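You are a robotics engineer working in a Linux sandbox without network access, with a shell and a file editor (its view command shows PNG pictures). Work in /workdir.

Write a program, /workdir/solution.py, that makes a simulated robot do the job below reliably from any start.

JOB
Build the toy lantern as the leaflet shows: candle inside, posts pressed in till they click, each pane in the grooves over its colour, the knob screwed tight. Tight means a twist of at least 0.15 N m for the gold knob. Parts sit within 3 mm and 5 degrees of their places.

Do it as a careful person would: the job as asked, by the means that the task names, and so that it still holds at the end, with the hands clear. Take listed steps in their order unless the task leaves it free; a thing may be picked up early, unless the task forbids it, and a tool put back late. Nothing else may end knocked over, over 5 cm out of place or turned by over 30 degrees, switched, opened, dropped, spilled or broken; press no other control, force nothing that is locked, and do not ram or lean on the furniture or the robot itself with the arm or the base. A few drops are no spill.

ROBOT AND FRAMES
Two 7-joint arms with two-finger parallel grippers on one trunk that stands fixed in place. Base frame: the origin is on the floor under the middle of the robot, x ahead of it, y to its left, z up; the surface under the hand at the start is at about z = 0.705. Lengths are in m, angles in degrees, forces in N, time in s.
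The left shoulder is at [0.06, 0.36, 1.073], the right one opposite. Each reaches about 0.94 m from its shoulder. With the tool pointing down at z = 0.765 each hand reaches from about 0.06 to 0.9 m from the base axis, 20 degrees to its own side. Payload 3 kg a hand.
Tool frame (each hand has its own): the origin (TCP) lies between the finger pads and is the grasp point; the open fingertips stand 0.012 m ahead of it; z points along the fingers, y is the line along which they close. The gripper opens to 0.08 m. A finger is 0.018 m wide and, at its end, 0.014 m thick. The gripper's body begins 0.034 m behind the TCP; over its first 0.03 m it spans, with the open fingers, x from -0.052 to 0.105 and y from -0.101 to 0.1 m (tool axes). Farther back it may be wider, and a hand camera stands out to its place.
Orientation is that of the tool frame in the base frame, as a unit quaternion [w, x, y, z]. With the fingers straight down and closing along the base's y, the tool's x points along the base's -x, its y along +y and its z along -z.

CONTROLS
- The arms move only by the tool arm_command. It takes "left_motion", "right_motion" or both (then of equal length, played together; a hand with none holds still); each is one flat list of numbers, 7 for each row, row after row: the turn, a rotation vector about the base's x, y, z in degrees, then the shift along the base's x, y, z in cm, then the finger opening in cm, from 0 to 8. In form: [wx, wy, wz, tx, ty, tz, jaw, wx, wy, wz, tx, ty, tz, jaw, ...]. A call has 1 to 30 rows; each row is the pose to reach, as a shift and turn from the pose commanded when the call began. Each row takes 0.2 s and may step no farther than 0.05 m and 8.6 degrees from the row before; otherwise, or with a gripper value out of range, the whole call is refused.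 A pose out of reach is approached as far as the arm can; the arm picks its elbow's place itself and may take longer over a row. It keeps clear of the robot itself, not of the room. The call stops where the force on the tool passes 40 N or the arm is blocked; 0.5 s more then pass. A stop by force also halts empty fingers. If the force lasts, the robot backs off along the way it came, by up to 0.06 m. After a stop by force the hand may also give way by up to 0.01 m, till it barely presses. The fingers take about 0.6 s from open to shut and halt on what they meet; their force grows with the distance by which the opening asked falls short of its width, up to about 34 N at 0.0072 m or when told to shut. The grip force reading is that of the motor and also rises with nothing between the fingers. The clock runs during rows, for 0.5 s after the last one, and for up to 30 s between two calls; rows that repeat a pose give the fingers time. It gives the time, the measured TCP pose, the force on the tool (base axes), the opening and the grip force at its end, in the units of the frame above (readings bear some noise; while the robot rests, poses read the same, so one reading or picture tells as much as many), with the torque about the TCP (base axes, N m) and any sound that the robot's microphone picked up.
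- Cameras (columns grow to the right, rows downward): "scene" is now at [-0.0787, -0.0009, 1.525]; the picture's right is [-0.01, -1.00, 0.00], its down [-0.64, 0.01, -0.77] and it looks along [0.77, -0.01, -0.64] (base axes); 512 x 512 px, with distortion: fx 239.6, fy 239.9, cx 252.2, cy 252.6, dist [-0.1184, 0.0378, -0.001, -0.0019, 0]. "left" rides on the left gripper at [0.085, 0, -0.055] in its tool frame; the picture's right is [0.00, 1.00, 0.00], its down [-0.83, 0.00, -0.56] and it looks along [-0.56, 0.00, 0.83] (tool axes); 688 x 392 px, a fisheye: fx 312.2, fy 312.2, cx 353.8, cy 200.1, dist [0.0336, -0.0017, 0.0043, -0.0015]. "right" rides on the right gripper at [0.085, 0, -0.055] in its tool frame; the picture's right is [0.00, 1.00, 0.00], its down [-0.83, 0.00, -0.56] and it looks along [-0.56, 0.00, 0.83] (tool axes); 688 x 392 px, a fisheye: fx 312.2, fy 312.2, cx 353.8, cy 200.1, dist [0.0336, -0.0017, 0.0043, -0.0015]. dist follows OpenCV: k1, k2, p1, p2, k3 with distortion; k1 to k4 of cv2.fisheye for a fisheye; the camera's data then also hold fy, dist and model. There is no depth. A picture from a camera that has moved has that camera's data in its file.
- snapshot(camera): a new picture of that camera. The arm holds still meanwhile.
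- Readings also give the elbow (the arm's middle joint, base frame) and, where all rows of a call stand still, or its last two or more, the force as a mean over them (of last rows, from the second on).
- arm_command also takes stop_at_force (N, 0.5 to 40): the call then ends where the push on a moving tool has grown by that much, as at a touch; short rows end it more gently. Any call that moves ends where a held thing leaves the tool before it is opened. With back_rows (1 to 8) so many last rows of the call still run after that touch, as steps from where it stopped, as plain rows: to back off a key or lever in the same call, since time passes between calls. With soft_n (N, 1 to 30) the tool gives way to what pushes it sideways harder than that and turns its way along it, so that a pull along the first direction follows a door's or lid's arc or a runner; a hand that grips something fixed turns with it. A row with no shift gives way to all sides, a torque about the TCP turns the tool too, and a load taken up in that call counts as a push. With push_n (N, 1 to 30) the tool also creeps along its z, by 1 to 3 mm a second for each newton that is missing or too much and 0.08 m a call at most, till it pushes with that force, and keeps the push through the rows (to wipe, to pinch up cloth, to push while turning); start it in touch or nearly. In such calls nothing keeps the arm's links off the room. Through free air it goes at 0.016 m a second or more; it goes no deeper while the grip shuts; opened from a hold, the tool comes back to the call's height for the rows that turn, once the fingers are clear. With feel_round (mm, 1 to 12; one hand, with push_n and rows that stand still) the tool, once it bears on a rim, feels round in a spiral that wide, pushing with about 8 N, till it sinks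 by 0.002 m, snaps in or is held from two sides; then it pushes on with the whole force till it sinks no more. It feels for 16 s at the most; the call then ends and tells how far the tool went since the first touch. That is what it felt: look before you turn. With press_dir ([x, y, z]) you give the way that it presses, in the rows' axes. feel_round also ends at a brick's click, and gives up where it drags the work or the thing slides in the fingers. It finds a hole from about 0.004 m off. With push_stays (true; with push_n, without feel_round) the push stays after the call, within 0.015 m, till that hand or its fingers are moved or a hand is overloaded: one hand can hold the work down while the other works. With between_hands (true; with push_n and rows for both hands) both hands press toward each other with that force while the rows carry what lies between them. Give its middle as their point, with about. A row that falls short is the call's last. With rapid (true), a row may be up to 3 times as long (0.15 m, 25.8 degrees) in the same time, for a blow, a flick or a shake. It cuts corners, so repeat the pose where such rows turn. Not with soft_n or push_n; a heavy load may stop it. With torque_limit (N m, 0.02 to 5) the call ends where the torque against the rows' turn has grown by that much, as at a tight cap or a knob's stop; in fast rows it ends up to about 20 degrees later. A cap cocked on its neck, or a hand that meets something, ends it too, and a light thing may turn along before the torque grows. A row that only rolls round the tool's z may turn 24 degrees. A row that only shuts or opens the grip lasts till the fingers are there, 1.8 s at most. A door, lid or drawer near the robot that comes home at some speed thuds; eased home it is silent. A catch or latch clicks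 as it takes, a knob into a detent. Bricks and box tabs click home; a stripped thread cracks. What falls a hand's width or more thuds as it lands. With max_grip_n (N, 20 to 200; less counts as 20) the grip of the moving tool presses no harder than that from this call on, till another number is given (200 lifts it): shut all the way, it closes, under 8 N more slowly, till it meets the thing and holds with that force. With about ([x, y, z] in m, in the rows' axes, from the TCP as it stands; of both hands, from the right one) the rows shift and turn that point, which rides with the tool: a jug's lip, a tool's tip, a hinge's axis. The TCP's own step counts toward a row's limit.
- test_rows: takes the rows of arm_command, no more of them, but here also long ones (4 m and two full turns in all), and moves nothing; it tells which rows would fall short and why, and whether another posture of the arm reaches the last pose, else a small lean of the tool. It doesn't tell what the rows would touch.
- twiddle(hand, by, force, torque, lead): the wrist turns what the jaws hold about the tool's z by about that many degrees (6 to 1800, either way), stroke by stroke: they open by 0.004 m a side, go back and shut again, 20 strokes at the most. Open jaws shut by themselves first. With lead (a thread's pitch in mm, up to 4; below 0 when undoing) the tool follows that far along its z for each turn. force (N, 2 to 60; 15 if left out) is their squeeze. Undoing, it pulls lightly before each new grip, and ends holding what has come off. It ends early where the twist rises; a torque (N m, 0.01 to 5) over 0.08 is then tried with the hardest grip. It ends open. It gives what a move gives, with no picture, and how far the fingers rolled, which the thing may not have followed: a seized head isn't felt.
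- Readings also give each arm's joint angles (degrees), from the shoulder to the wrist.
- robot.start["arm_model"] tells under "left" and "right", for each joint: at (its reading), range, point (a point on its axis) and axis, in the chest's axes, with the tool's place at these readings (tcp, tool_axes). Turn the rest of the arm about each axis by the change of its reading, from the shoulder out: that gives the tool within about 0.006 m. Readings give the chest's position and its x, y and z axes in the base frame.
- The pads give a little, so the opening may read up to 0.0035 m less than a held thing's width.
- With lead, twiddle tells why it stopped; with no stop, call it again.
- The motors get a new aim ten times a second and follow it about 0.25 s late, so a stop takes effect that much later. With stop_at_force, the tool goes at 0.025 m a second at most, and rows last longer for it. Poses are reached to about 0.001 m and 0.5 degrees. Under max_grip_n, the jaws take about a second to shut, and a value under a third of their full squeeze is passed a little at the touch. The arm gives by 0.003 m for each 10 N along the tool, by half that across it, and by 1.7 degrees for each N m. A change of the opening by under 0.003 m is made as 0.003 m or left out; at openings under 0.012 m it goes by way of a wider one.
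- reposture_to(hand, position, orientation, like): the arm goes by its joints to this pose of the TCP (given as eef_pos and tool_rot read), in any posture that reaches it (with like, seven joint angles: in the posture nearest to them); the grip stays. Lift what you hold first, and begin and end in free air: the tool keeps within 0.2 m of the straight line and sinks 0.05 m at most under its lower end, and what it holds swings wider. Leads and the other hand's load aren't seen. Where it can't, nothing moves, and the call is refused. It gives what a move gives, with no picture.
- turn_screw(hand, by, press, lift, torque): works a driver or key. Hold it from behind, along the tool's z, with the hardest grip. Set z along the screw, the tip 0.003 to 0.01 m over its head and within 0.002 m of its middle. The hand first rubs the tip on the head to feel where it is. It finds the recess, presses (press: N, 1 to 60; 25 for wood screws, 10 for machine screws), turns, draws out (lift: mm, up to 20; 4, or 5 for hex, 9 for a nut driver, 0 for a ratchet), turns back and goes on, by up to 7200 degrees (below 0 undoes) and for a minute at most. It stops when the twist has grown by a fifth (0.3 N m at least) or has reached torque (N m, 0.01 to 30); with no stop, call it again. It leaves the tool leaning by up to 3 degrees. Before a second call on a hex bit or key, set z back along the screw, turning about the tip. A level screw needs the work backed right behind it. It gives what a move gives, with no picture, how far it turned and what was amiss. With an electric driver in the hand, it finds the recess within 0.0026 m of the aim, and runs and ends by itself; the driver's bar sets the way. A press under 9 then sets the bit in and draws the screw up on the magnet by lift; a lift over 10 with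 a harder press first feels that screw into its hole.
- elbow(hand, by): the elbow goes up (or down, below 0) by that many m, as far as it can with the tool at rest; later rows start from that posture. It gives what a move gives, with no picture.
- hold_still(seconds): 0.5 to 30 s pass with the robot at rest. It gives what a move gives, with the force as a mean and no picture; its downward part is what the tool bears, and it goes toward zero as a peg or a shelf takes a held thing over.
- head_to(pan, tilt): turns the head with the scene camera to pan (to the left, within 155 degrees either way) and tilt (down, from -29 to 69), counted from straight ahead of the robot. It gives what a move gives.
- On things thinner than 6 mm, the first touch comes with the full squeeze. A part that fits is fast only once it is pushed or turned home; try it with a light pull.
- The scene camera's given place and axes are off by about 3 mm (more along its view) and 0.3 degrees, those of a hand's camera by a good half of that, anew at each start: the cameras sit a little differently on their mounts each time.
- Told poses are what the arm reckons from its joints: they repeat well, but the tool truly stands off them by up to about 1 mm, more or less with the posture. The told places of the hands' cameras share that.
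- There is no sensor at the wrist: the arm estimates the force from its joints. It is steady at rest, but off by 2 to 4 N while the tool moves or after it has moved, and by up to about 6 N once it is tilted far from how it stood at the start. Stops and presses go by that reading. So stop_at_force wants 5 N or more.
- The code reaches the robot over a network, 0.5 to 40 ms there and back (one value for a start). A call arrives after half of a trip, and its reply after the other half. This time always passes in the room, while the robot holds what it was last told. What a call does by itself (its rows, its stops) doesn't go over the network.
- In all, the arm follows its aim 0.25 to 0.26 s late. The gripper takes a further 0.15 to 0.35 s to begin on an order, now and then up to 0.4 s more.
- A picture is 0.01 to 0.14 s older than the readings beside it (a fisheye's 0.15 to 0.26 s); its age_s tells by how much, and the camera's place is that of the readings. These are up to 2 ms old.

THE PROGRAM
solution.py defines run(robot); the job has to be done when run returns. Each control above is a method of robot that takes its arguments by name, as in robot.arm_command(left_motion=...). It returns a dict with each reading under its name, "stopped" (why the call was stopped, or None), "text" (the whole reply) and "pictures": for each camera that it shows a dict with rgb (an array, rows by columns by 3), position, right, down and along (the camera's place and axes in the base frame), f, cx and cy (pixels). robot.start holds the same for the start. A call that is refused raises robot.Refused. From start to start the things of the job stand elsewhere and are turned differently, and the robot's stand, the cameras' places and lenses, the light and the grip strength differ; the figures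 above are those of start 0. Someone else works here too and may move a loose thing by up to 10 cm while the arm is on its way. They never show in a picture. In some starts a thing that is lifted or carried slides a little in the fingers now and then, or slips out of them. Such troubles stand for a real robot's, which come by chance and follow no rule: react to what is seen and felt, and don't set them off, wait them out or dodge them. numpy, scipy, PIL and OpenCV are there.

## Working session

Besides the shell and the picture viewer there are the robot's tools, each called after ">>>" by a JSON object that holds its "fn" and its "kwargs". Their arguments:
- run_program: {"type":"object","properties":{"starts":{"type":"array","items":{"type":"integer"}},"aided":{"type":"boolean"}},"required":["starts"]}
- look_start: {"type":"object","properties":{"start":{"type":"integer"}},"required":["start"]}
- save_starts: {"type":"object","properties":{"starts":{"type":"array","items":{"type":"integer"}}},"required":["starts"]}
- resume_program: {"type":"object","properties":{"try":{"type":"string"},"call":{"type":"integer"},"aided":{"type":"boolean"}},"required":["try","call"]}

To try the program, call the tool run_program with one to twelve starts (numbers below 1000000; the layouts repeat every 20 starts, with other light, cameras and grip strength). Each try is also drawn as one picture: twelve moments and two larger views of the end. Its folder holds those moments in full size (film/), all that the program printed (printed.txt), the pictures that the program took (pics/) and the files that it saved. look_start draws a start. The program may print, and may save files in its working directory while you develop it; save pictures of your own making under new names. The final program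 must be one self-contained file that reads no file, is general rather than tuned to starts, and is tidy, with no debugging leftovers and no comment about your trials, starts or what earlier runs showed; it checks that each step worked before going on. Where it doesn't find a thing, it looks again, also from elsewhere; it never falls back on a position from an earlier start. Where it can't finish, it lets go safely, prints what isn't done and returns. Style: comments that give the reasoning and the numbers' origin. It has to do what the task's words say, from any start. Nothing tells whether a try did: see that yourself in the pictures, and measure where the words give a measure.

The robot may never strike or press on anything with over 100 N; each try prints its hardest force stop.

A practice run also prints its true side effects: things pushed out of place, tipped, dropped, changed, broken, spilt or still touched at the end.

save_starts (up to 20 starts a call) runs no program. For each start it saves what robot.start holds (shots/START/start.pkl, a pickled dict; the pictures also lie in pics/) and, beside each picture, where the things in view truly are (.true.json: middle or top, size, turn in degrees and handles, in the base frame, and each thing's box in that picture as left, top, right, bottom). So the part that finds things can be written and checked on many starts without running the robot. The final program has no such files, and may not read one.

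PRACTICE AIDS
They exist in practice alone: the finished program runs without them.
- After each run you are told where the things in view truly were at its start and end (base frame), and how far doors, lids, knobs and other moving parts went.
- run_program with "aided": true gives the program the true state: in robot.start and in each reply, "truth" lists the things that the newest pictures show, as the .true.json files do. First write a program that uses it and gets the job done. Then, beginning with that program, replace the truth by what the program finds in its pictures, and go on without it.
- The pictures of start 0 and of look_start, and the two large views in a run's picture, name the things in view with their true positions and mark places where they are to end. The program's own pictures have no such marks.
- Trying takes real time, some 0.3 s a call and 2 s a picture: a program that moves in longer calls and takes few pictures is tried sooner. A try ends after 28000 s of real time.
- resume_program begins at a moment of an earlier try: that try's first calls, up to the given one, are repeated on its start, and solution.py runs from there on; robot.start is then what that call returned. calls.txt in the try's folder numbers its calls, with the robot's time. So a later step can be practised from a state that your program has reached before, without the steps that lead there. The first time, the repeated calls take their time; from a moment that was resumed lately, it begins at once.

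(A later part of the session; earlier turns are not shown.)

```bash
cd /workdir; cat src/d_scene.py
```

```text
# ---------------------------------------------------------------- what stands where

class Part:
    """A loose part, standing or as it has fallen."""

    def __init__(self, kind, place):
        self.kind, self.place = kind, place

    def upright(self):
        return tilt_of(self.place) < 8  # a pane leans by up to 4 degrees in its rack

    def heights(self):
        return carry(self.place, self.kind.points)[:, 2]

    def cloud(self):
        """Points throughout its first piece."""
        return carry(self.place, self.kind.cloud)

    def overlaps(self, things):
        """Whether more of it lies within these pieces, given as (piece, pose), than a rough fit accounts for."""
        gaps = [piece.distance(carry(inverse(place), self.cloud())) for piece, place in things]
        return np.mean(np.min(gaps, axis=0) < 0) > 0.08

    def drawn_by(self, way, relief):
        """The part after it was drawn this way. A pane that lay aslant levels out where its middle is borne."""
        end = Part(self.kind, shifted(self.place, way))
        if self.kind in PANES and tilt_of(self.place) > 60 and (floor := relief.bearing(end.cloud())):
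            end.place = laid_flat(self.kind, end.place, max(floor, self.heights().min()))
        return end

    def presses(self):
        """Every way of pressing on it. Beside the lantern the hand has to lean away, or to go toward one end."""
        ends = (0, 25 * MM, -25 * MM) if self.kind in (POST, *PANES) else (0,)
        return [Press(self, *way) for way in itertools.product(range(0, 360, 30), (0, 20, -20, 35, -35, 50), ends)]

    def grasps(self):
        """Every way of taking it with the tool no more than 50 degrees off the vertical.

        A post or pane that has toppled is taken across its foot, the camera toward that end, and
        handed on to the other hand. A pane has the same print both ways up, so either end will do.
        A post that can only be taken otherwise is first moved to where there is room."""
        kind = self.kind
        heights = (kind.grasp, 27 * MM) if kind is CANDLE else (kind.grasp,)  # the fingertips over a rim or its ring
        leans = range(-30, 31, 15) if self.upright() else range(-60, 61, 5)
        ways = [(yaw, lean, height) for yaw in range(0, 360, kind.period or 15) for height in heights
                for lean in leans if abs(lean) <= kind.lean]
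        if kind in (POST, *PANES):
            across = [(yaw, -lean, height * MM) for yaw in range(0, 360, 90) for lean in (90, 105, 75)
                      for height in (36, 26, 44, 16) if lean > 80 or height < 30]  # out of the other hand's way
            if kind is POST:
                across += [(yaw, lean, height * MM) for yaw in range(0, 360, 90)
                           for lean, height in ((90, 20), (90, 50), (90, 80), (-90, 62), (-90, 82))]
                ways += across + [(*way, True) for way in across if abs(way[1]) == 90]
            else:
                ways += across + [(yaw, 180 + lean, kind.top - height) for yaw, lean, height in across]
        return [grasp for grasp in (Grasp(self, *way) for way in ways) if tilt_of(self.place @ grasp.on_part) > 130]


class Grasp:
    """A way of holding a part: the tool's turn about the part's axis, its lean against that axis
    (degrees), and the TCP's height on it. A shallow one has only the fingertips on a lying post."""

    def __init__(self, part, yaw, lean, height, shallow=False):
        self.part, self.kind, self.lean, self.height, self.shallow = part, part.kind, lean, height, shallow
        self.handed_on = abs(lean) > 60
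        self.only_moved = self.handed_on and part.kind is POST and (lean > 0 or height > 50 * MM)
        self.by_edges = part.kind in PANES and yaw % 180 == 90
        self.width = 73 * MM if self.by_edges else part.kind.width
        self.opening = min(self.width + (18 if part.upright() else 10) * MM, 0.08)
        short = 0  # of the part's axis
        if shallow:
            short = 17 * MM  # 4 mm down its side, which is 2 mm over a tray's rim
        elif self.handed_on and part.kind in PANES and not self.by_edges:
            short = 19 * MM  # so that the pane's edge clears the gripper
        self.on_part = tool_at(height * UP + turn(z=yaw)[:, 0] * np.sign(lean) * short, yaw, lean)

    def tool(self):
        """The tool's pose, raised where a fingertip's corner would hang too low."""
        tool = self.part.place @ self.on_part
        if self.part.upright():
            floor, wide = tool[2, 3] - 12 * MM, 0
        else:
            floor, wide = max(self.part.heights().min(), TABLE_Z) + 2 * MM, self.opening / 2 + 14 * MM
        lowest = carry(tool, [(9 * MM * a, wide * b, 12 * MM) for a, b in CORNERS])[:, 2].min()
        return drawn(tool, tool[2, 3] + max(floor - lowest, 0))


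class Press:
    """The fingers at this yaw and lean, set down on a part so far along it from its middle."""

    width = opening = 3 * MM  # all but shut: the pads don't bear on each other, and no part fits between

    def __init__(self, part, yaw, lean, along):
        self.part, self.kind, self.yaw, self.lean, self.along = part, part.kind, yaw, lean, along

    def spot(self):
        return carry(self.part.place @ self.kind.middle, self.along * UP)

    def tool(self):
        points, spot = self.part.cloud(), self.spot()
        under = np.linalg.norm(points[:, :2] - spot[:2], axis=1) < 14 * MM  # the fingertips cover so much
        top = self.part.heights().max() if self.part.upright() else points[under, 2].max()
        lowest = np.array([-9 * np.sign(self.lean), 0, 12]) * MM  # the fingertips' end, or its lower edge
        return tool_at([*spot[:2], top], self.yaw, self.lean) @ pose(-lowest)


def upended(kind, place):
    """A post's or pane's pose with its ends changed over."""
    return place @ kind.middle @ pose(rotation=turn(y=180)) @ inverse(kind.middle)


def on_floor(kind, place):
    """Whether a part at this pose stands on the table, a tray or its rack."""
    return Part(kind, place).upright() and min(abs(place[2, 3] - z) for z in kind.floors) < 5 * MM


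def laid_flat(kind, place, floor):
    """The pose near this one at which the part lies flat on a floor of this height, its y axis up."""
    along = unit(place[:3, 2] * [1, 1, 0])
    middle = pose((place @ kind.middle)[:3, 3], np.column_stack([np.cross(UP, along), UP, along]))
    return at_height(middle, floor + kind.points[:, 1].max()) @ inverse(kind.middle)


def lying_flat(kind, place):
    """The same for every floor that it may lie on."""
    return [laid_flat(kind, place, floor) for floor in sorted({*FLOORS, *kind.floors, BASE_Z})]


def slack(kind, shift, degrees, standing):
    """A spread for fit. A standing part may be shifted and turned, and a pane leans in its rack;
    one that has dropped may lie anyhow."""
    if standing:
        return shift, shift, 0.5, 2 * (kind in PANES), 0, degrees * (kind.period > 0)
    return shift, shift, shift, degrees, degrees, degrees * (kind.period > 0)


def refine(kind, guess, views, others=()):
    """Fit a part on each floor that it may stand or lie on or, where that fails, free to lift and tilt.

    A post is so slim that its turn may be far off: where it fits badly, other turns are tried.
    One that lies rests on a side."""
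    lying = tilt_of(guess) > 60

    def best_of(guesses, spread, reaches):
        best = guess, 0
        for yaw in (0, -30, 30) if kind is POST and not lying else (0,):
            for each in guesses if best[1] < 0.8 else ():
                place, share = fit(kind.shape, each @ pose(rotation=turn(z=yaw)), views, spread, reaches, others)
                if share > best[1] and Part(kind, place).heights().min() > TABLE_Z - 6 * MM:
                    best = place, share
        return best

    if lying:
        place, share = best_of(lying_flat(kind, guess), (8, 0, 8, 0, 8, 0), (12, 6, 3, 2))
    else:
        place, share = best_of([at_height(guess, z) for z in kind.floors if on_floor(kind, guess)],
                               slack(kind, 8, 12, True), (12, 6, 3, 2))
    if share < (0.6 if not kind.period else 0.9 if lying else 0.8):  # glossy round parts fit less well
        spread = (8, 8, 8, 8, 8, 1) if kind is POST and lying else slack(kind, 8, 8, False)
        free = best_of([guess, shifted(guess, 15 * MM * UP)], spread, (16, 12, 6, 3, 2))
        place, share = free if free[1] > share + 0.1 else (place, share)
    if kind is POST and lying:
        place = max(place, upended(kind, place), key=lambda each: stubs_fit(each, views, others))
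    return place, share


def stubs_fit(place, views, others):
    """How strong the edges are where a post at this pose has its bare wooden pin and tenon."""
    total = 0
    for view, piece in itertools.product(views, POST.shape[1:]):
        points, pixels, normal = outline(view, piece, place, 1.0)
        keep = view.within(pixels) & ~view.hidden(carry(place, points), [(POST.shape[0], place), *others], "black")
        colours = sample(view.rgb, pixels[:, None] + np.array([-1.2, 1.2])[:, None] * normal[:, None])
        total += np.linalg.norm(colours[:, 0] - colours[:, 1], axis=1)[keep].sum()
    return total


def showing(views, shape, place):
    """The views that have most of the shape in sight."""
    corners = carry(place, np.concatenate([piece.points for piece in shape if piece.colour]))
    return [view for view in views
            if np.mean(view.within(view.project(corners)) & ~view.hidden(corners, ())) > 0.7]


def agreement(kind, place, views, others):
    """How well a part fits in the two views that suit it best.

    A true part fits in every view; the toys and the leaflet's drawings fit in one at most."""
    spread = slack(kind, 4, 6, True) if on_floor(kind, place) else slack(kind, 2, 2, False)
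    shares = sorted(fit(kind.shape, place, [view], spread, (6, 3, 2), others)[1]
                    for view in showing(views, kind.shape, place))
    return np.mean([0.4, *shares][-2:])


def confirm(kind, guesses, views, others):
    """The poses that these rough ones lead to, each with how well the part fits there."""
    results = []
    for guess in guesses:
        seen = showing(views, kind.shape, guess)
        if seen:
            place, _ = refine(kind, guess, seen, others)
            # The freer a fit was to turn and lift the shape, the better it has to be.
            flat = any(alike(place, each, MM, 1) for each in lying_flat(kind, place))
            doubt = 0 if on_floor(kind, place) else 0.04 if flat else 0.1
            results.append((place, agreement(kind, place, seen, others) - doubt))
    return results


def among(kind, place, places):
    return any(alike(place @ kind.middle, other @ kind.middle, 25 * MM) for other in places)


def best_places(kind, results, least):
    """The places that fit better than this, best first, each thing once."""
    places = []
    for place, share in sorted(results, key=lambda each: -each[1]):
        if share > least and not among(kind, place, places):
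            places.append(place)
    return places


def pane_kind(place, views):
    """A pane's colour is the one that covers most of it; the other is its print."""
    points = carry(place, MM * np.array([(x, 0, z) for x in range(-33, 34, 6) for z in range(30, 97, 6)]))
    red = sum((sample(view.mask("red"), view.project(points)[None])
               - sample(view.mask("yellow"), view.project(points)[None])).sum()
              for view in showing(views, RED_PANE.shape, place) or views)
    return RED_PANE if red > 0 else YELLOW_PANE


def row_pose(places, along):
    """The pose on the table of a full row of four parts (60 mm apart) along the x or y axis, or None."""
    if len(places) == 4:
        points = np.array(sorted((place[:2, 3] for place in places), key=lambda point: point[along]))
        if np.allclose(np.linalg.norm(np.diff(points, axis=0), axis=1), 0.06, atol=0.008):
            x, y = points[-1] - points[0]
            return pose([*points.mean(axis=0), TABLE_Z], turn(z=np.degrees(np.arctan2(y, x)) - 90 * along))
    return None


def square_up(posts, earlier):
    """Posts stand square in their rack, 60 mm apart: the row tells their turn better than each alone."""
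    for part, old in itertools.product(posts, earlier):
        if apart(part.place, old.place) < 8 * MM:
            part.place = pose(part.place[:3, 3], old.place[:3, :3])
    for one, other in sorted(itertools.combinations(posts, 2), key=lambda two: apart(two[0].place, two[1].place)):
        if abs(wrap(apart(one.place, other.place), 0.06)) < 5 * MM:
            x, y = (one.place - other.place)[:2, 3]
            for part in (one, other):
                part.place = pose(part.place[:3, 3], turn(z=np.degrees(np.arctan2(y, x))))


class Scene:
    """The lantern as far as it is built, the loose parts and the trays."""

    def __init__(self):
        self.base = None
        self.todo, self.built = list(STEPS), []
        self.lantern = list(BASE.shape)  # in the base's own frame
        self.loose = []
        self.disproved = []  # what seemed to be a part from afar, but not from nearby
        self.trays, self.leaflet = {}, []
        self.first_views, self.first_parts = [], []  # the table before anything was touched

    def next_step(self):
        """The leaflet's next step. The panes' order is free, so a fallen one waits till the rack is empty."""
        standing = [part.kind for part in self.loose if part.upright()]
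        if self.todo[0][0] in PANES:
            return next((step for step in self.todo if step[0] in PANES and step[0] in standing), self.todo[0])
        return self.todo[0]

    def add(self, kind, place):
        self.todo = [step for step in self.todo if step[1] is not place]
        self.built.append((kind, place))
        self.lantern += moved(kind.shape, place)

    def needs(self, kind):
        return sum(each is kind for each, _ in self.todo)

    def lacks(self, kind):
        """Whether fewer loose parts of this kind are known than are still needed."""
        return sum(part.kind is kind for part in self.loose) < self.needs(kind)

    def things(self, but=None):
        """Every piece that stands on the table, as (piece, pose)."""
        return [*placed(self.lantern, self.base), *sum(self.trays.values(), []),
                *[each for part in self.loose if part is not but for each in placed(part.kind.shape, part.place)]]

    def relief(self, part=None, more=()):
        """The heights round a loose part, without that part, or else round the lantern."""
        return Relief([*self.things(but=part), *self.leaflet, *more], (part.place if part else self.base)[:3, 3])

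    def on_table(self, point, known):
        """Between the trays' corners and a point known to be on it, there is surely table; beyond may be its edge."""
        corners = np.vstack([known, *(carry(place, piece.points) for piece, place in sum(self.trays.values(), []))])
        return np.all(((corners.min(axis=0) - MM < point) & (point < corners.max(axis=0) + MM))[:2])

    def top(self):
        if self.base is None:
            return RACK_Z + POST.top
        return max(carry(place, piece.points)[:, 2].max() for piece, place in self.things())

    def near(self, place, but=None):
        """The pieces close enough to hide a part at this place or to blend with it."""
        return [(piece, at) for piece, at in self.things(but)
                if np.linalg.norm(carry(at, piece.points.mean(axis=0))[:2] - place[:2, 3]) < 0.17]

    def find_lantern(self, views):
        """Look for the lantern all over the table: by its fields, or by its roof once that hides them."""
        roofed = ROOF in [kind for kind, _ in self.built]
        kind = Kind("lantern", moved(ROOF.shape, seat(0, 0, 100)), 90, BASE.floors) if roofed else BASE
        rotations = [turn(z=yaw) for yaw in range(0, kind.period, 10)]
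        best, last = 0.5, [] if self.base is None else [self.base]
        for guess in last + candidates(kind.shape, views, BASE_Z, rotations, 5):
            seen = showing(views, kind.shape, guess)
            if roofed:  # red panes and the round roof blur its outline
                turned = [guess @ pose(rotation=turn(z=yaw)) for yaw in (0, -30, 30)]
                guess, _ = max((fit(kind.shape, each, seen, (20, 20, 0.5, 0, 0, 15), (30, 20, 12, 6)) for each in turned),
                               key=lambda each: each[1])
            # Of the turns that look alike, the one nearest to the last keeps the seats' order.
            yaws = yaw_of(guess) + np.arange(0, 360, kind.period)
            for yaw in sorted(yaws, key=lambda each: abs(wrap(each - sum(map(yaw_of, last))))):
                place, share = fit(self.lantern, pose(guess[:3, 3], turn(z=yaw)), seen, (8, 8, 0.5, 0, 0, 8))
                if share > best + 0.02:
                    best, found = share, place
        if best > 0.5:
            self.base = found
        return best > 0.5

    def backdrop(self, kind, roofs=(ROOF, ROUND_ROOF)):
        """The roofs' pieces: a fallen pane may lie against them, with no edge to be seen between."""
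        return [(piece, part.place) for part in self.loose if part.kind in roofs and kind in PANES
                for piece in part.kind.shape]

    def fallen_guesses(self, kind, views, standing):
        """Rough poses at which a part of this shape may have come to rest after a fall."""
        if kind in (ROOF, ROUND_ROOF):  # too broad to topple
            return []
        rotations = [turn(z=yaw) @ turn(x=90) for yaw in range(0, 180 if kind.period else 360, 10)]
        height = TRAY_Z + max(kind.points[:, 1].max(), 10 * MM)  # a pane may as well lie on its rack
        known = placed(self.lantern, self.base) + self.backdrop(kind) + [(kind.shape[0], place) for place in standing]
        # A red pane stands out with the red things left out of the pictures, a yellow one by its yellow.
        shape = moved(kind.shape, inverse(kind.middle))
        ways = [(shape, known), ([Piece("yellow", shape[0].points / MM)], ())] if kind in PANES else [(shape, ())]
        found = [candidates(each, views, height, rotations, 20 // len(ways), but) for each, but in ways]
        flat = [place @ inverse(kind.middle) for place in sum(found, [])]
        if not kind.period:
            return flat
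        stood = [(kind.shape[0], part.place) for part in self.first_parts if part.kind in kind.twins]
        places = tumbled(kind.shape[0], (views, known), (self.first_views, stood), 25)
        places = [min(place, upended(kind, place), key=tilt_of) for place in places]
        if kind is POST:  # most likely it rests on one of its sides
            return flat + [place @ pose(rotation=turn(z=-np.degrees(np.arctan2(*place[2, :2])))) for place in places]
        propped = [shifted(place, 5 * MM * UP) @ pose(rotation=turn(x=20 * a, z=20 * b)) @ inverse(kind.middle)
                   for each in found for place in each[:3] for a, b in ((1, 0), (-1, 0), (0, 1), (0, -1))]  # on a rack or roof
        # A pane on its long edge in the rack differs too little from the one that stood there.
        return flat + propped + places + [place @ pose([-49 * MM, 0, 36.5 * MM], turn(y=90)) for place in standing]

    def sift(self, kind, guesses, views):
        """The places, with their fit, where these guesses lead to what can be a part.

        A thing that fitted as well before anything was touched, where no part stood, is a toy, a shadow
        or a drawing."""
        first = [part.place for part in self.first_parts if part.kind in kind.twins]
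        ruled_out = [self.base @ place for each, place in self.built if each in kind.twins] + \
                    [part.place for part in self.disproved if part.kind in kind.twins]
        solid = placed(self.lantern, self.base) + self.backdrop(kind, [ROOF])  # the round one is easily pushed aside
        others = sum(self.trays.values(), self.backdrop(kind))
        return [(place, share) for place, share in confirm(kind, guesses, views, others)
                if share > 0.5 and not among(kind, place, ruled_out) and not Part(kind, place).overlaps(solid)
                and (among(kind, place, first) or agreement(kind, place, self.first_views, others) < share - 0.1)]

    def find_kind(self, kind, views):
        """As many parts of this shape as are still needed. Fallen ones are sought where too few are seen to stand."""
        count = sum(map(self.needs, kind.twins))
        rotations = [turn(z=yaw) for yaw in range(0, max(kind.period, 1), 10)]
        results = self.sift(kind, candidates(kind.shape, views, np.mean(kind.floors), rotations, 20), views)
        standing = best_places(kind, results, 0)
        if self.first_views and len(best_places(kind, results, 0.85)) < count:
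            results += self.sift(kind, self.fallen_guesses(kind, views, standing), views)
        places = best_places(kind, results, 0.62 if kind.period else 0.72)  # a circle is easily matched
        if count == 4 and not self.first_views:  # four in a row are in their rack, even if one is hard to see
            along, tray_shape = (1, POST_TRAY) if kind is POST else (0, PANE_TRAY)
            rows = [four for four in itertools.combinations(standing, 4) if row_pose(four, along) is not None]
            if rows:
                places, self.trays[along] = rows[0], placed(tray_shape, row_pose(rows[0], along))
        parts = [Part(pane_kind(place, views) if kind in PANES else kind, place) for place in places]
        return [part for twin in kind.twins for part in [each for each in parts if each.kind is twin][:self.needs(twin)]]

    def racked_posts(self):
        return [part for part in self.loose if part.kind is POST and on_floor(POST, part.place)]

    def find_parts(self, views):
        """Look for all parts that are not built in yet. Tells whether they and both trays are found."""
        earlier = self.racked_posts()
        kinds = dict.fromkeys(kind.twins[0] for kind, _ in self.todo)
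        self.loose = [part for kind in kinds for part in self.find_kind(kind, views)]
        square_up(self.racked_posts(), earlier)
        return len(self.trays) == 2 and not any(self.lacks(kind) for kind, _ in self.todo)

    def find_leaflet(self, views):
        """Look for the leaflet behind the posts, so that the hands can keep clear of it."""
        guesses = [pose([part.place[0, 3] + 0.14, part.place[1, 3], TABLE_Z], turn(z=yaw))
                   for part in self.racked_posts() for yaw in (-10, 0, 10)]
        place, share = max((fit(LEAFLET, guess, views, (40, 40, 0, 0, 0, 10), (30, 20, 12, 6, 3)) for guess in guesses),
                           key=lambda each: each[1], default=(None, 0))
        self.leaflet = placed(LEAFLET, place) if share > 0.25 else []

    def remember(self, views):
        """Keep how the untouched table looks, to tell later what has changed."""
        self.first_views, self.first_parts = views, [Part(part.kind, part.place) for part in self.loose]
```

```bash
cd /workdir; cat src/b_parts.py src/c_hand.py
```

```text
# ---------------------------------------------------------------- the parts
# Sizes in mm, measured in calibrated close-up pictures. Each part's origin is the middle of the
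# face that it stands on (the base's: of its top face), with z up.

TRAY_Z = TABLE_Z + 5 * MM
BASE_Z = TABLE_Z + 24 * MM
RACK_Z = TABLE_Z + 21 * MM
FLOORS = (TABLE_Z, TRAY_Z)
CORNERS = [(-1, -1), (1, -1), (1, 1), (-1, 1)]


class Kind:
    """A kind of part and how it is handled. Lengths are given in mm.

    period: the turn about z after which it looks the same (0: round); floors: heights that it may
    stand at; grasp: the TCP's height over its origin; width: between the shut fingers; lean: how far
    the tool can lean against it without touching it elsewhere; entry: its height over its seat at
    which it meets its hole, groove or rod; short: how far over its seat it is let go."""

    def __init__(self, name, shape, period=0, floors=FLOORS, grasp=0, width=0, lean=60, entry=0, short=0):
        self.name, self.shape, self.period, self.floors, self.lean = name, shape, period, floors, lean
        self.grasp, self.width, self.entry, self.short = grasp * MM, width * MM, entry * MM, short * MM
        self.points = np.concatenate([piece.points for piece in shape])
        self.top = self.points[:, 2].max()
        self.middle = pose(shape[0].points[:, 2].max() / 2 * UP)
        self.twins = (self,)  # the kinds of the same shape
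        corners = shape[0].points
        points = np.random.default_rng(0).uniform(corners.min(axis=0), corners.max(axis=0), (1000, 3))
        self.cloud = points[shape[0].distance(points) < 0]  # throughout its first piece


BASE = Kind("base", [piece for s in (-1, 1) for piece in (box("red", (-30, 30), (s * 31, s * 53), (0, 0.01)),
                                                          box("yellow", (s * 31, s * 53), (-30, 30), (0, 0.01)))]
            + [box(None, (-60, 60), (-60, 60), (-24, -3)), lathe(None, (22.5, 0), (22.5, 6))],
            period=180, floors=(BASE_Z,))
CANDLE = Kind("candle", [lathe("white", (18, 0), (18, 28.5), (16.7, 29.7)),
                         lathe("yellow", (2.5, 30), (4.6, 35), (0.5, 48))], grasp=22, width=35.5, entry=6)
POST = Kind("post", [box("black", (-8.8, 8.8), (-8.8, 8.8), (0.2, 99.8)), lathe(None, (3.5, 100), (3.5, 108)),
                     box(None, (-4.5, 4.5), (-4.5, 4.5), (-12, 0))],
            period=90, floors=(RACK_Z,), grasp=82, width=18, lean=45, entry=12)
RED_PANE, YELLOW_PANE = (Kind(colour + " pane", [box("pane", (-36.5, 36.5), (-2, 2), (0, 98))], period=180,
                              floors=(TRAY_Z,), grasp=80, width=4, lean=30, entry=100)
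                         for colour in ("red", "yellow"))
ROOF = Kind("square roof", [Piece("red", [(a * r, b * r, z) for a, b in CORNERS for r, z in ((62, 0), (62, 10), (15, 30))]),
                            lathe("red", (15, 30), (15, 42)), lathe(None, (4, 42), (4, 97))],
            period=90, grasp=70, width=8, lean=30, entry=8)
# The rod's tip would meet the gripper before the bead is home: it slides the last 8 mm by itself.
BEAD = Kind("bead", [lathe("green", (12, 0), (14, 2), (14, 14), (12, 16))], grasp=16, width=27, entry=55, short=8)
ROUND_ROOF = Kind("round roof", [lathe("red", (38, 3), (12, 18)), lathe("red", (12, 18), (12, 28))],
                  grasp=32, width=23, lean=45, entry=39)
KNOB = Kind("knob", [lathe("yellow", (13.1, 0.5), (14, 4), (14, 14), (11.2, 19), (7.5, 21.5), (3, 23))],
            grasp=14, width=27.5, entry=11)
PANES = RED_PANE.twins = YELLOW_PANE.twins = (RED_PANE, YELLOW_PANE)


def seat(x, y, z, yaw=0):
    return pose(np.array([x, y, z]) * MM, turn(z=yaw))


# The leaflet's steps in its order, each with the part's place on the base. The base's red fields
# lie at its y = 42 and -42 mm, the yellow ones at its x.
STEPS = [(CANDLE, seat(0, 0, 0)),
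         *[(POST, seat(42 * a, 42 * b, 0)) for a, b in CORNERS],
         (RED_PANE, seat(0, 42, 0)), (RED_PANE, seat(0, -42, 0)),
         (YELLOW_PANE, seat(42, 0, 0, 90)), (YELLOW_PANE, seat(-42, 0, 0, 90)),
         (ROOF, seat(0, 0, 100)), (BEAD, seat(0, 0, 142)), (ROUND_ROOF, seat(0, 0, 158)), (KNOB, seat(0, 0, 186))]


def tray(middle):
    """The rim of a tray (300 x 270 mm, 17 mm high) round this middle."""
    x, y = middle
    return [box(None, (x + s * 130, x + s * 135), (y - 150, y + 150), (0, 17)) for s in (-1, 1)] + \
           [box(None, (x - 135, x + 135), (y + s * 145, y + s * 150), (0, 17)) for s in (-1, 1)]


# Each tray with its rack, from the middle of the row of parts that stands in it.
POST_TRAY = tray((-60, 0)) + [box(None, (-20, 20), (-118, 118), (0, 20))]
PANE_TRAY = tray((0, -80)) + [box(None, (x - 8, x + 8), (-32, 32), (0, 23)) for x in (-90, -30, 30, 90)]
# The leaflet, 420 mm wide, leans back on its stand by 28 degrees; from the middle of its lower edge.
LEAFLET = [Piece("white", [(x + 0.53 * z, y, z) for x in (0, 2) for y in (-210, 210) for z in (0, 265)])]


def moved(shape, place):
    """The shape's pieces, set at this pose."""
    return [Piece(piece.colour, carry(place, piece.points) / MM) for piece in shape]


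def placed(shape, place):
    return [(piece, place) for piece in shape]


# ---------------------------------------------------------------- moving

class Slipped(Exception):
    """The part is no longer in the fingers of the hand that is named."""


class GiveUp(Exception):
    """The job can't be finished; the message says why."""


class FellShort(GiveUp):
    """The arm could not get to where it was sent."""

    def __init__(self, hand):
        super().__init__(f"the {hand.name} arm can't get to where it is needed")


# How far from the shoulder, seen from above, the wrist is at ease. Nearer, the elbow folds up to
# its stop (at 0.30 m) when the wrist passes shoulder height; at 0.80 m the arm is straight.
NEAREST, FARTHEST, STRETCHED = 0.345, 0.765, 0.80
SWING = 145  # degrees that the tool is turned to either side of its middle yaw; the last joint allows 164
TOO_MUCH = 5000  # trouble, as counted further down, that rules a grasp out


class Hand:
    """One arm with its gripper and camera. Poses are the tool's, in the base frame."""

    def __init__(self, robot, name):
        self.robot, self.name = robot, name
        self.side = 1 if name == "left" else -1
        self.middle = -75 * self.side  # the yaw in the middle of the last joint's range
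        self.mount = np.zeros(6)  # how the camera truly sits against its told place
        self.jaw = 0.08
        self.holds = None  # the grasp on the part in the fingers
        self.grip = None  # that part's pose in the tool frame
        self.clicked = False  # whether a click was heard since this was last cleared
        self.avoided = []  # poses that didn't work out, each with the distance to keep from it
        self.twists = []  # the readings of the torque about the vertical
        self.usual = list(robot.start[name + "_joint angles"])  # elbow up
        self.take_in(robot.start)

    def take_in(self, reply):
        w, x, y, z = reply[self.name + "_tool_rot"]
        self.now = pose(reply[self.name + "_eef_pos"], Rotation.from_quat([x, y, z, w]).as_matrix())
        self.force = np.array(reply[self.name + "_ft_force"])
        self.twists.append(reply[self.name + "_torque"][2])
        self.width = reply[self.name + "_grip_width"]
        self.elbow = np.array(reply[self.name + "_elbow"])
        self.halted = bool(reply.get("stopped")) or "out of reach" in reply["text"]
        self.listen(reply)
        if self.holds and self.width < self.holds.width / 3:
            self.holds = None
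            raise Slipped(self)

    def listen(self, reply):
        self.clicked |= "snap" in reply["text"] or "click" in reply["text"]

    def avoid(self, tool, distance=0.12):
        """Note a pose that was out of reach or blocked, so that others are preferred to it."""
        self.avoided.append((tool, distance))

    def load(self):
        """The pieces of the part in the fingers, as (piece, pose)."""
        return placed(self.holds.kind.shape, self.now @ self.grip) if self.holds else []

    def yaw(self, tool):
        """The tool's turn about the vertical (0: camera toward the robot), without a jump
        within the last joint's range."""
        closing = tool[:3, 1]
        return self.middle + wrap(np.degrees(np.arctan2(-closing[0], closing[1])) - self.middle)

    def stroke(self):
        """How many degrees the tool can still turn clockwise, seen from above."""
        return self.yaw(self.now) - self.middle + SWING

    def outward(self, tool, shoulder=1):
        """From the own shoulder (-1: the other) to the wrist, 0.21 m behind the TCP, seen from above."""
        return (carry(tool, -0.21 * UP) - [0.06, 0.36 * self.side * shoulder, 0]) * [1, 1, 0]

    def intruding(self, tool):
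        """The trouble of working on the other hand's side, which may well reach the same part."""
        inward = -self.side * tool[1, 3]
        return 200 * (inward > 0.03) + 100 * inward

    def eased(self, tool, least=NEAREST, most=FARTHEST):
        """The pose, shifted toward the shoulder or away from it as far as the arm needs."""
        outward = self.outward(tool)
        distance = np.linalg.norm(outward)
        return shifted(tool, unit(outward) * (np.clip(distance, least, most) - distance))

    def motion(self, poses):
        """These poses as the rows of a call. A turn runs on past 180 degrees without a jump."""
        rows, last = [], np.zeros(3)
        for each in poses:
            short = turn_of(each[:3, :3] @ self.now[:3, :3].T)
            last = min(short, short - 360 * unit(short), key=lambda way: np.linalg.norm(way - last))
            rows += [*last, *(100 * (each[:3, 3] - self.now[:3, 3])), 100 * self.jaw]
        return {self.name + "_motion": [round(float(value), 4) for value in rows]}

    def play(self, poses, **options):
        """One arm_command through these poses, a row each. Pushes go straight down."""
        if "push_n" in options and tilt_of(self.now) < 178:
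            options["press_dir"] = [0, 0, -1]
        self.take_in(self.robot.arm_command(**self.motion(poses), **options))

    def line(self, start, end, step):
        """Poses from start to end, at most step and 8 degrees apart: straight, but round the shoulder."""
        swing = self.yaw(end) - self.yaw(start)
        lean = turn_of((turn(z=swing) @ start[:3, :3]).T @ end[:3, :3])
        least = min(NEAREST, *np.linalg.norm([self.outward(start), self.outward(end)], axis=1))
        for count in itertools.count(int((abs(swing) + np.linalg.norm(lean)) / 8) + 1):
            poses = [pose(start[:3, 3] + s * (end - start)[:3, 3], turn(z=s * swing) @ start[:3, :3] @ turn(*(s * lean)))
                     for s in np.linspace(0, 1, count + 1)]
            poses = [self.eased(each, least, np.inf) for each in poses]
            if np.linalg.norm(np.diff(poses, axis=0)[:, :3, 3], axis=1).max() <= step or count > 100:
                return poses[1:]

    def path(self, targets, step=0.04):
        return [each for start, end in zip((self.now, *targets), targets) for each in self.line(start, end, step)]

    def reaches(self, *targets):
        """Whether the arm can go through the targets, asked without moving."""
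        poses = self.path(targets)
        poses = poses[::-((len(poses) + 29) // 30)][::-1]  # a test takes 30 rows too, but longer ones
        return "fall short" not in self.robot.test_rows(**self.motion(poses))["text"]

    def reposture(self, tool):
        """By the joints to this pose in free air, with the elbow up."""
        x, y, z, w = Rotation.from_matrix(tool[:3, :3]).as_quat()
        with contextlib.suppress(self.robot.Refused):
            self.take_in(self.robot.reposture_to(hand=self.name, position=tool[:3, 3].tolist(),
                                                 orientation=[w, x, y, z], like=self.usual))

    def go(self, *targets, step=0.04, rest=0, **options):
        """Through the targets, then so many rows at rest. Tells whether the tool got there."""
        poses = self.path(targets, step) + [targets[-1]] * rest
        # A call takes 30 rows, and its turns must stay well under 180 degrees.
        for chunk in np.array_split(np.array(poses), (len(poses) + 19) // 20):
            self.play(chunk, **options)
            if self.halted:
                return False
        return True

    def rise(self, height, **options):
        return self.go(shifted(self.now, height * UP), step=8 * MM, **options)

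    def unload(self):
        """Take back a push, which leaves the arm's aim 0.55 mm deeper for each newton."""
        self.rise(MM + max(self.force[2], 0) * 0.55 * MM)

    def sink(self, target, force=5, **options):
        """Down to the target, slowly, unless the tool touches something. Tells whether it got there."""
        return self.go(target, step=(2 if force <= 5 else 5) * MM, stop_at_force=force, **options)

    def drag(self, way):
        """Draw along what the tool rests on, in short pulls: fingers that slide off it would take the tray along."""
        self.play([self.now] * 3, push_n=7)
        level, count = self.now[2, 3], int(np.linalg.norm(way) / (12 * MM)) + 1
        for _ in range(count):
            if not self.go(shifted(self.now, way / count), step=3 * MM, push_n=7) or self.now[2, 3] < level - 2 * MM:
                break

    def roll(self, degrees, step=23, **options):
        """Turn about the vertical on the spot. Returns how far the tool really turned."""
        start, left = self.yaw(self.now), degrees
        while abs(left) > 0.5:
            part = np.clip(left, -25 * step, 25 * step).clip(-160, 160)
            shares = np.arange(1, np.ceil(abs(part) / step) + 1) / np.ceil(abs(part) / step)
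            left -= part
            self.play([pose(self.now[:3, 3], turn(z=s * part) @ self.now[:3, :3]) for s in shares], **options)
            if self.halted:
                break
        return self.yaw(self.now) - start

    def set_jaw(self, opening):
        self.jaw = opening
        self.play([self.now])

    def look(self):
        reply = self.robot.snapshot(camera=self.name)
        self.listen(reply)
        view = View(reply["pictures"][self.name], self.width, self.mount)
        self.now = view.tool  # told ten times finer than in the readings
        return view


def tool_at(position, yaw, lean=0):
    """The tool pointing down, or leaning about its closing line (above 0: away from its camera)."""
    return pose(position, turn(z=yaw) @ turn(y=lean) @ DOWN)


def at_height(tool, z):
    return shifted(tool, (z - tool[2, 3]) * UP)


def backed(tool, z):
    """The tool drawn back along its own axis to this height, so that it keeps its target in view."""
    return shifted(tool, tool[:3, 2] * (z - tool[2, 3]) / tool[2, 2])


def drawn(tool, z):
    """The tool at this height, moved as steeply as it can be while a part slides between its fingers."""
    way = UP - tool[2, 1] * tool[:3, 1]
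    return shifted(tool, way * (z - tool[2, 3]) / way[2])


def calibrate(hand, views, base):
    """Find how the hand's camera really sits, from views of the base with the tool turned.

    The cameras sit about 2 mm and 0.2 degrees off; the base lies level on the table."""
    edges = []
    for view in views:
        place, _ = fit(BASE.shape, base, [view], (10, 10, 5, 1, 1, 5))
        found = match_edges(view, BASE.shape, place, 2, ())
        edges.append(found[found[:, 7] > 0])
    base = pose([*base[:2, 3], BASE_Z], turn(z=yaw_of(base)))

    def residuals(x):
        return np.concatenate([misses(view, each, base @ nudge(x[:6]), view.told @ nudge(x[6:]))
                               for view, each in zip(views, edges)])

    x = np.zeros(12)
    spread = np.array([10 * MM, 10 * MM, 0.7 * MM, 0.1, 0.1, 5, 2 * MM, 2 * MM, 2 * MM, 0.2, 0.2, 0.2])
    for scale in (5, 1, 0.5):
        x = robust_solve(residuals, x, spread, scale)
    hand.mount = x[6:]
    return base @ nudge(x[:6]), np.mean(np.abs(residuals(x)) < 1)


# ---------------------------------------------------------------- keeping clear

def hand_boxes(shut, opened):
    """Gripper, its motor, camera, wrist, and the fingers on their way between two openings, as x, y and z
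    ranges in mm (tool frame)."""
    boxes = [((-32, 32), (-102, 102), (-70, -34)), ((-54, -20), (-19, 19), (-85, -44)),
             ((30, 113), (-16, 16), (-85, -48)), ((-50, 50), (-50, 50), (-130, -110)),
             ((-88, 88), (-88, 88), (-190, -180))]
    inner, outer = shut / MM / 2, opened / MM / 2
    for side in (-1, 1):
        boxes += [((-10, 10), (side * inner, side * (outer + 14)), (-10, 12)),
                  ((-12, 12), (side * inner, side * (outer + 27)), (-34, -10))]
    return boxes


@functools.cache
def hand_points(shut, opened):
    """Points 7 mm apart throughout those boxes."""
    return MM * np.concatenate([np.stack(np.meshgrid(*[np.linspace(a, b, int(abs(b - a) / 7) + 2) for a, b in each]),
                                         axis=-1).reshape(-1, 3) for each in hand_boxes(shut, opened)])


class Relief:
    """How high things stand round a point of the table, in 2 mm cells."""

    def __init__(self, things, middle):
        self.corner = middle[:2] - 0.3
        self.heights = np.full((300, 300), TABLE_Z, np.float32)
        for piece, place in things:
            points = carry(place, piece.points)
            covered = cv2.fillConvexPoly(np.zeros((300, 300), np.uint8), cv2.convexHull(self.cells(points)), 1)
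            rows, columns = np.nonzero(covered)
            faces = piece.faces @ inverse(place)
            faces = faces[faces[:, 2] > 0.2]  # those that look upward; steeper ones count as walls
            tops = -((np.column_stack([columns, rows]) * 2 * MM + self.corner) @ faces[:, :2].T + faces[:, 3]) / faces[:, 2]
            self.heights[rows, columns] = np.maximum(self.heights[rows, columns], tops.min(axis=1, initial=points[:, 2].max()))
        self.grown = {}

    def cells(self, points):
        return ((points[:, :2] - self.corner) / (2 * MM)).round().astype(np.int32)

    def touched(self, points, margin):
        """Which points would touch something if they were off sideways by so many mm."""
        if margin not in self.grown:
            disc = cv2.getStructuringElement(cv2.MORPH_ELLIPSE, (margin + 1, margin + 1))
            self.grown[margin] = cv2.dilate(self.heights, disc)
        columns, rows = self.cells(points).clip(0, 299).T
        return points[:, 2] < self.grown[margin][rows, columns] + 1.5 * MM

    def room(self, points):
        """How many mm (up to 16) the points may be off sideways and still clear everything, or None."""
        return next((margin for margin in (16, 10, 6, 2, 0) if not self.touched(points, margin).any()), None)

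    def bearing(self, points):
        """The height of the highest things under these points if those would bear their middle, else None."""
        cells = self.cells(points).clip(0, 299)
        heights = self.heights[cells[:, 1], cells[:, 0]]
        support = cv2.convexHull(cells[heights > heights.max() - 2 * MM])
        return heights.max() if cv2.pointPolygonTest(support, cells.mean(axis=0), True) > 2 else None

    def open_ways(self, part, hand):
        """The level shifts, up to 0.12 m, on which the points of a part and of the hand on it meet nothing new.

        Of the part only the leading edge counts: one that lies aslant rides up on what passes under that edge."""
        sides = ConvexHull(part[:, :2]).equations
        points = np.concatenate([part + 3 * MM * UP, hand])
        points = points[~self.touched(points, 0)]
        for yaw in range(0, 360, 15):
            ahead = turn(z=yaw)[:, 0]
            leading = ((points + 8 * MM * ahead)[:, :2] @ sides[:, :2].T + sides[:, 2]).max(axis=1) > 0
            exposed = points[leading | (points[:, 2] > part[:, 2].max())]
            for length in range(3, 121, 3):
                if self.touched(exposed + length * MM * ahead, 0).any():
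                    break
                if length in (6, 9, 12, 15, 21, 30, 42, 60, 84, 120):
                    yield length * MM * ahead


def trouble(hand, tool, grasp, relief, liked=None):
    """How awkward it is to sink to this pose from above, in degrees of wrist turn.

    Best is a pose with room round it, within easy reach, upright and near the yaw liked (else with
    the camera toward the robot)."""
    yaw = hand.yaw(tool)
    own, other = (np.linalg.norm(hand.outward(tool, shoulder)) for shoulder in (1, -1))
    room = relief.room(carry(tool, hand_points(grasp.width, grasp.opening)))
    crowding = {16: 0, 10: 60, 6: 160, 2: 400, 0: TOO_MUCH, None: np.inf}[room]
    strain = abs(yaw - (hand.middle / 3 if liked is None else liked)) + 1000 * (abs(yaw - hand.middle) > 150)
    reach = 25 * max(NEAREST - min(own, other), own - FARTHEST, 0) / MM + TOO_MUCH * (own > STRETCHED)
    failed = any(alike(tool, at_height(each, tool[2, 3]), distance, 40) for each, distance in hand.avoided)
    lean = 180 - tilt_of(tool)
    return crowding + strain + reach + 10 * lean + lean ** 2 / 20 + 2000 * failed
```

```bash
cd /workdir; cat dev/plan.py dev/t59.py dev/t26.py; cat dev/hooks.py; cat dev/build.sh
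```

```text
# exec this: offline Job from a run's saved state
exec(open('/workdir/dev/vis.py').read())
import base64,types
KN={k.name:k for k in (CANDLE, POST, RED_PANE, YELLOW_PANE, ROOF, BEAD, ROUND_ROOF, KNOB)}
def offline(run,index=-1):
    d=pickle.loads(base64.b64decode([l.split() for l in open(f'/workdir/runs/{run}/states.txt') if ' build_in ' in l[:30]][index][2]))
    st=pickle.load(open(glob.glob('/workdir/shots/*/start.pkl')[0],'rb'))
    job=Job(types.SimpleNamespace(start=st)); s=job.scene; s.base=d['base']
    for i in d['built']: s.add(*STEPS[i])
    s.loose=[Part(KN[n],p) for n,p in d['loose']]; s.trays={k: placed((PANE_TRAY, POST_TRAY)[k], v) for k, v in d['trays'].items()}
    s.leaflet=[(LEAFLET[0],p) for p in d.get('leaflet',[])]
    return job
def lying(kind,x,y,z,yaw):
    "pose as logged by p6 for a part on its side (origin, yaw)"
    return pose(np.array([x,y,z])*MM,turn(z=yaw)@turn(x=90))
__name__='x'; exec(open('/workdir/dev/t58.py').read())
CASES['end']=('053_start551',POST,lying(POST,722,-7.2,713.8,-118),(609.6,-85.2,-42.5))
for name in sys.argv[1:]:
    job,part,st=case(*CASES[name]); s=job.scene; rel=s.relief(part)
    print(name,'leaflet',p6(s.leaflet[0][1]))
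    groups={'lantern':placed(s.lantern,s.base),'trays':sum(s.trays.values(),[]),'leaflet':s.leaflet}
    R={k:Relief(v,part.place[:3,3]) for k,v in groups.items()}
    for g in part.grasps():
        t=g.tool(); P=carry(t,hand_points(g.width,g.opening))
        print(g.lean,round(g.height*1e3),g.shallow,{k:r.room(P) for k,r in R.items()},[round(trouble(h,t,g,rel)) if trouble(h,t,g,rel)<1e9 else None for h in job.hands])
# planning over all 20 layouts from truth: grasp chosen for each step
exec(open('/workdir/dev/t19.py').read().split("if __name__")[0])
for n in map(int,sys.argv[1:]):
    T={}
    for f in glob.glob(f'/workdir/shots/{n}/**/*.true.json',recursive=True):
        J=json.load(open(f)); J=J if isinstance(J,list) else J.get('things',J.get('truth'))
        for o in J:
            if 'centre' in o: T[(o['name'],tuple(o['centre']))]=o
    sc=Scene(); job=Job(FakeRobot); job.scene=sc
    inv={v:KINDS[k] for k,v in TN.items()}
    for o in T.values():
        if o['name']=='lantern base': sc.base=pose([*o['centre'][:2],BASE_Z],turn(z=o['yaw']))
        if o['name'] in inv:
            k=inv[o['name']]; z=min(k.floors,key=lambda z:abs(z+(k.points[:,2].max()+k.points[:,2].min())/2-o['centre'][2]))
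            sc.loose.append(Part(k,pose([*o['centre'][:2],z],turn(z=o['yaw']))))
    for al,ks,sh in ((0,PANES,PANE_TRAY),(1,(POST,),POST_TRAY)):
        sc.trays[al]=placed(sh,row_pose([p.place for p in sc.loose if p.kind in ks],al))
    out=[]; sc.leaflet=placed(LEAFLET,pickle.load(open(f'/workdir/shots/{n}/leaflet.pkl','rb'))) if 'noleaf' not in os.environ else []
    while sc.todo:
        k,pl=sc.next_step(); h,g=job.choose_grasp([p for p in sc.loose if p.kind is k],pl)
        if not g: out.append(k.name+':NONE'); sc.loose.remove([p for p in sc.loose if p.kind is k][0])
        else:
            r=sc.relief(g.part).room(carry(g.tool(),hand_points(g.width,g.opening))); cost,seat_=job.choose_seat(h,g,inverse(g.tool())@g.part.place,pl,sc.relief())
            if 'all' in os.environ: out.append(f'{h.name[0]}{h.yaw(g.tool()):.0f}/{h.yaw(sc.base@seat_@inverse(g.part.place)@g.tool()):.0f}')
            elif r<10 or g.lean or cost>400: out.append(f'{k.name}:{h.name[0]} room {r} lean {g.lean} z {g.on_part[2,3]*1000:.0f} seat {cost:.0f}')
            sc.loose.remove(g.part)
        sc.add(k,pl)
    print(n,' | '.join(out),flush=True)


# ======== dev hooks
import time as _time, json as _json, sys as _sys
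_log = open('log.txt', 'w')
_state = {'pic': 0, 'calls': -2, 'quiet': 0}
def LOG(*a):
    _log.write(' '.join(str(x) for x in a) + '\n'); _log.flush()
np.set_printoptions(suppress=True, linewidth=200)
def p6(T):
    R = T[:3, :3] if T[2, 2] > -0.5 else T[:3, :3] @ DOWN
    if abs(T[2, 1]) > .8: R = T[:3, :3] @ turn(x=-90)
    return '[' + ' '.join(f'{x:.1f}' for x in np.r_[T[:3, 3]*1000, turn_of(R @ turn(z=-yaw_of(R)))[:2], yaw_of(R)]) + ']'
_take_in = Hand.take_in
_known = ('t:', 'left_', 'right_', 'left joints', 'right joints', 'chest', 'head pan', 'stop')
_last = {}
_TN = {'candle': 'toy candle', 'post': 'lantern post', 'red pane': 'red picture pane', 'yellow pane': 'yellow picture pane', 'square roof': 'square lantern roof', 'bead': 'green lantern bead', 'round roof': 'round lantern roof', 'knob': 'gold knob'}
def _take(self, reply):
    try:
        return _take_in(self, reply)
    finally:
        if reply is not _last.get(self.name):
            _last[self.name] = reply
            _state['calls'] += 1
            extra = [l for l in reply['text'].split('\n') if l and not l.startswith(_known)]
            tr = ''
            if self.holds and 'truth' in reply:
                c = [o for o in reply['truth'] if o['name'] == _TN[self.holds.kind.name]]
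                if c:
                    o = min(c, key=lambda o: np.linalg.norm(np.array(o['centre']) - self.now[:3, 3]))
                    tr = f"T{np.round(carry(inverse(self.now), o['centre'])*1000).astype(int).tolist()} tilt {o['tilt']}"
            LOG(f"    c{_state['calls']} t{reply['t']:.0f}", self.name[0], p6(self.now), 'F', *reply[self.name+'_ft_force'], 'Tz', reply[self.name+'_torque'][2], 'w', round(self.width*1000, 1), (reply['stopped'] or '').split('; the comm')[0].replace('the force on the tool changed by as much as was asked','TOUCH').replace('stopped in ',''), extra or '', tr, 'G', reply[self.name+'_grip_force'], 'E', round(reply[self.name+'_elbow'][2]*100), 'J', *[round(x) for x in reply[self.name+'_joint angles']])
            if 'truth' in reply:
                with open('truth.txt', 'a') as f: f.write(_json.dumps([_state['calls'], [(o['name'], o.get('centre'), o.get('yaw'), o.get('tilt')) for o in reply['truth']]]) + '\n')
Hand.take_in = _take
_reaches = Hand.reaches
def _rc(self, *t):
    test = self.robot.test_rows; box_ = []
    class R:
        Refused = self.robot.Refused
        def test_rows(_, **k): box_.append(test(**k)); return box_[0]
    robot, self.robot = self.robot, R()
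    try: r = _reaches(self, *t)
    finally: self.robot = robot
    _state['calls'] += TESTS_COUNT
    if not r: LOG('   NOREACH', self.name, p6(t[-1]), box_[0]['text'][:230])
    return r
TESTS_COUNT = 1
Hand.reaches = _rc
_rp = Hand.reposture
def _rp2(self, t): LOG('   REPOSTURE', self.name); return _rp(self, t)
Hand.reposture = _rp2
_look = Hand.look
def _lk(self):
    v = _look(self); _state['pic'] += 1; _state['calls'] += 1; v.number = _state['pic']
    with open('views.txt', 'a') as f: f.write(_json.dumps([v.number, self.name, self.width, list(self.mount), _state['calls']]) + '\n')
    return v
Hand.look = _lk
_fit = fit
def fit(shape, guess, views, spread, *a, **k):
    r = _fit(shape, guess, views, spread, *a, **k)
    who = _sys._getframe(1).f_code.co_name
    if not _state['quiet'] and who not in ('calibrate', '<listcomp>', 'refine', 'best_of'):
        LOG('   fit', who, [getattr(v, 'number', 0) for v in views], p6(r[0]), 'd', p6(inverse(guess) @ r[0]), f'{r[1]:.2f}')
        with open('fits.txt', 'a') as f: f.write(_json.dumps([who, [getattr(v, 'number', 0) for v in views], guess.tolist(), r[0].tolist(), r[1]]) + '\n')
    return r
_refine = refine
def refine(kind, guess, views, *a, **k):
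    r = _refine(kind, guess, views, *a, **k)
    if not _state['quiet']: LOG('   refine', kind.name, [v.number for v in views], p6(r[0]), 'd', p6(inverse(guess) @ r[0]), f'{r[1]:.2f}')
    return r
import pickle as _pickle, base64 as _b64
_KINDS = {k.name: k for k in (CANDLE, POST, RED_PANE, YELLOW_PANE, ROOF, BEAD, ROUND_ROOF, KNOB)}
def _dump(job, name):
    s = job.scene
    d = dict(base=s.base, built=[i for i, st in enumerate(STEPS) if not any(st[1] is t[1] for t in s.todo)], loose=[(p.kind.name, p.place) for p in s.loose], trays={k: v[0][1] for k, v in s.trays.items()}, leaflet=[p for _, p in s.leaflet],
             hands=[dict(mount=h.mount, jaw=h.jaw, holds=h.holds and (h.holds.kind.name, h.holds.part.place), grip=h.grip) for h in job.hands])
    with open('states.txt', 'a') as f: f.write(f"{_state['calls']} {name} {_b64.b64encode(_pickle.dumps(d)).decode()}\n")
def _restore(job, text):
    d = _pickle.loads(_b64.b64decode(text)); s = job.scene
    job.hands[0].look()
    s.first_views = [View(dict(p, rgb=cv2.imdecode(np.frombuffer(b, np.uint8), 1)[..., ::-1]), w, np.array(m)) for p, b, w, m in _pickle.loads(_b64.b64decode(_FIRST))]
    s.base = d['base']
    for i in (range(d['built']) if isinstance(d['built'], int) else d['built']): s.add(*STEPS[i])
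    s.loose = [Part(_KINDS[n], p) for n, p in d['loose']]
    s.first_parts = [Part(_KINDS[n], p) for n, p in _pickle.loads(_b64.b64decode(_FIRST_STATE))['loose']]
    s.trays = {k: placed((PANE_TRAY, POST_TRAY)[k], v) for k, v in d['trays'].items()}
    s.leaflet = [(LEAFLET[0], p) for p in d.get('leaflet', [])]
    for h, e in zip(job.hands, d['hands']):
        h.mount, h.jaw, h.holds, h.grip = e['mount'], e['jaw'], e['holds'] and Grasp(Part(_KINDS[e['holds'][0]], e['holds'][1]), 0, 0, _KINDS[e['holds'][0]].grasp), e['grip']
def _wrap(cls, name, quiet=False, after=None):
    f = getattr(cls, name)
    def g(self, *a, **k):
        LOG('>', name, *[getattr(x, 'name', None) or getattr(getattr(x, 'kind', None), 'name', '') for x in a])
        _state['quiet'] += quiet
        if name in ('build_in', 'aim', 'enter', 'screw'): _dump(self, name)
        try: r = f(self, *a, **k)
        finally: _state['quiet'] -= quiet
        if isinstance(r, (bool, np.bool_, float, str)) or after or name == 'inspect': LOG('<', name, round(r*1000, 1) if isinstance(r, float) else r if isinstance(r, (bool, np.bool_, str)) else '', after(self) if after else '')
        return r
    setattr(cls, name, g)
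_wrap(Scene, 'find_lantern', True, lambda s: p6(s.base) if s.base is not None else '')
_wrap(Scene, 'find_leaflet', True, lambda s: p6(s.leaflet[0][1]) if s.leaflet else 'NONE')
_wrap(Scene, 'find_parts', True, lambda s: ' '.join(p.kind.name + p6(p.place) + ('' if p.upright() else 'FALLEN') for p in s.loose) + f' trays {len(s.trays)}')
for _n in [n for n, v in vars(Job).items() if callable(v) and not n.startswith('_') and not isinstance(v, staticmethod) and n not in ('cruise', 'travel', 'fly', 'park', 'see_lantern', 'see_grip', 'tighten', 'pictures', 'choose_grasp', 'choose_seat', 'put_in', 'look_again', 'start_thread', 'hover', 'spare_place')]:
    _wrap(Job, _n)
_calibrate = calibrate
def calibrate(hand, *a):
    r = _calibrate(hand, *a); LOG('   calibrated', hand.name, p6(r[0]), round(r[1], 2), np.round(hand.mount * [1e3, 1e3, 1e3, 1, 1, 1], 2)); return r
#!/bin/bash
cd /workdir
if [ "$1" = final ]; then cat src/*.py > solution.py; else cat src/*.py dev/hooks.py $1 > solution.py; fi
python3 -m py_compile solution.py
```

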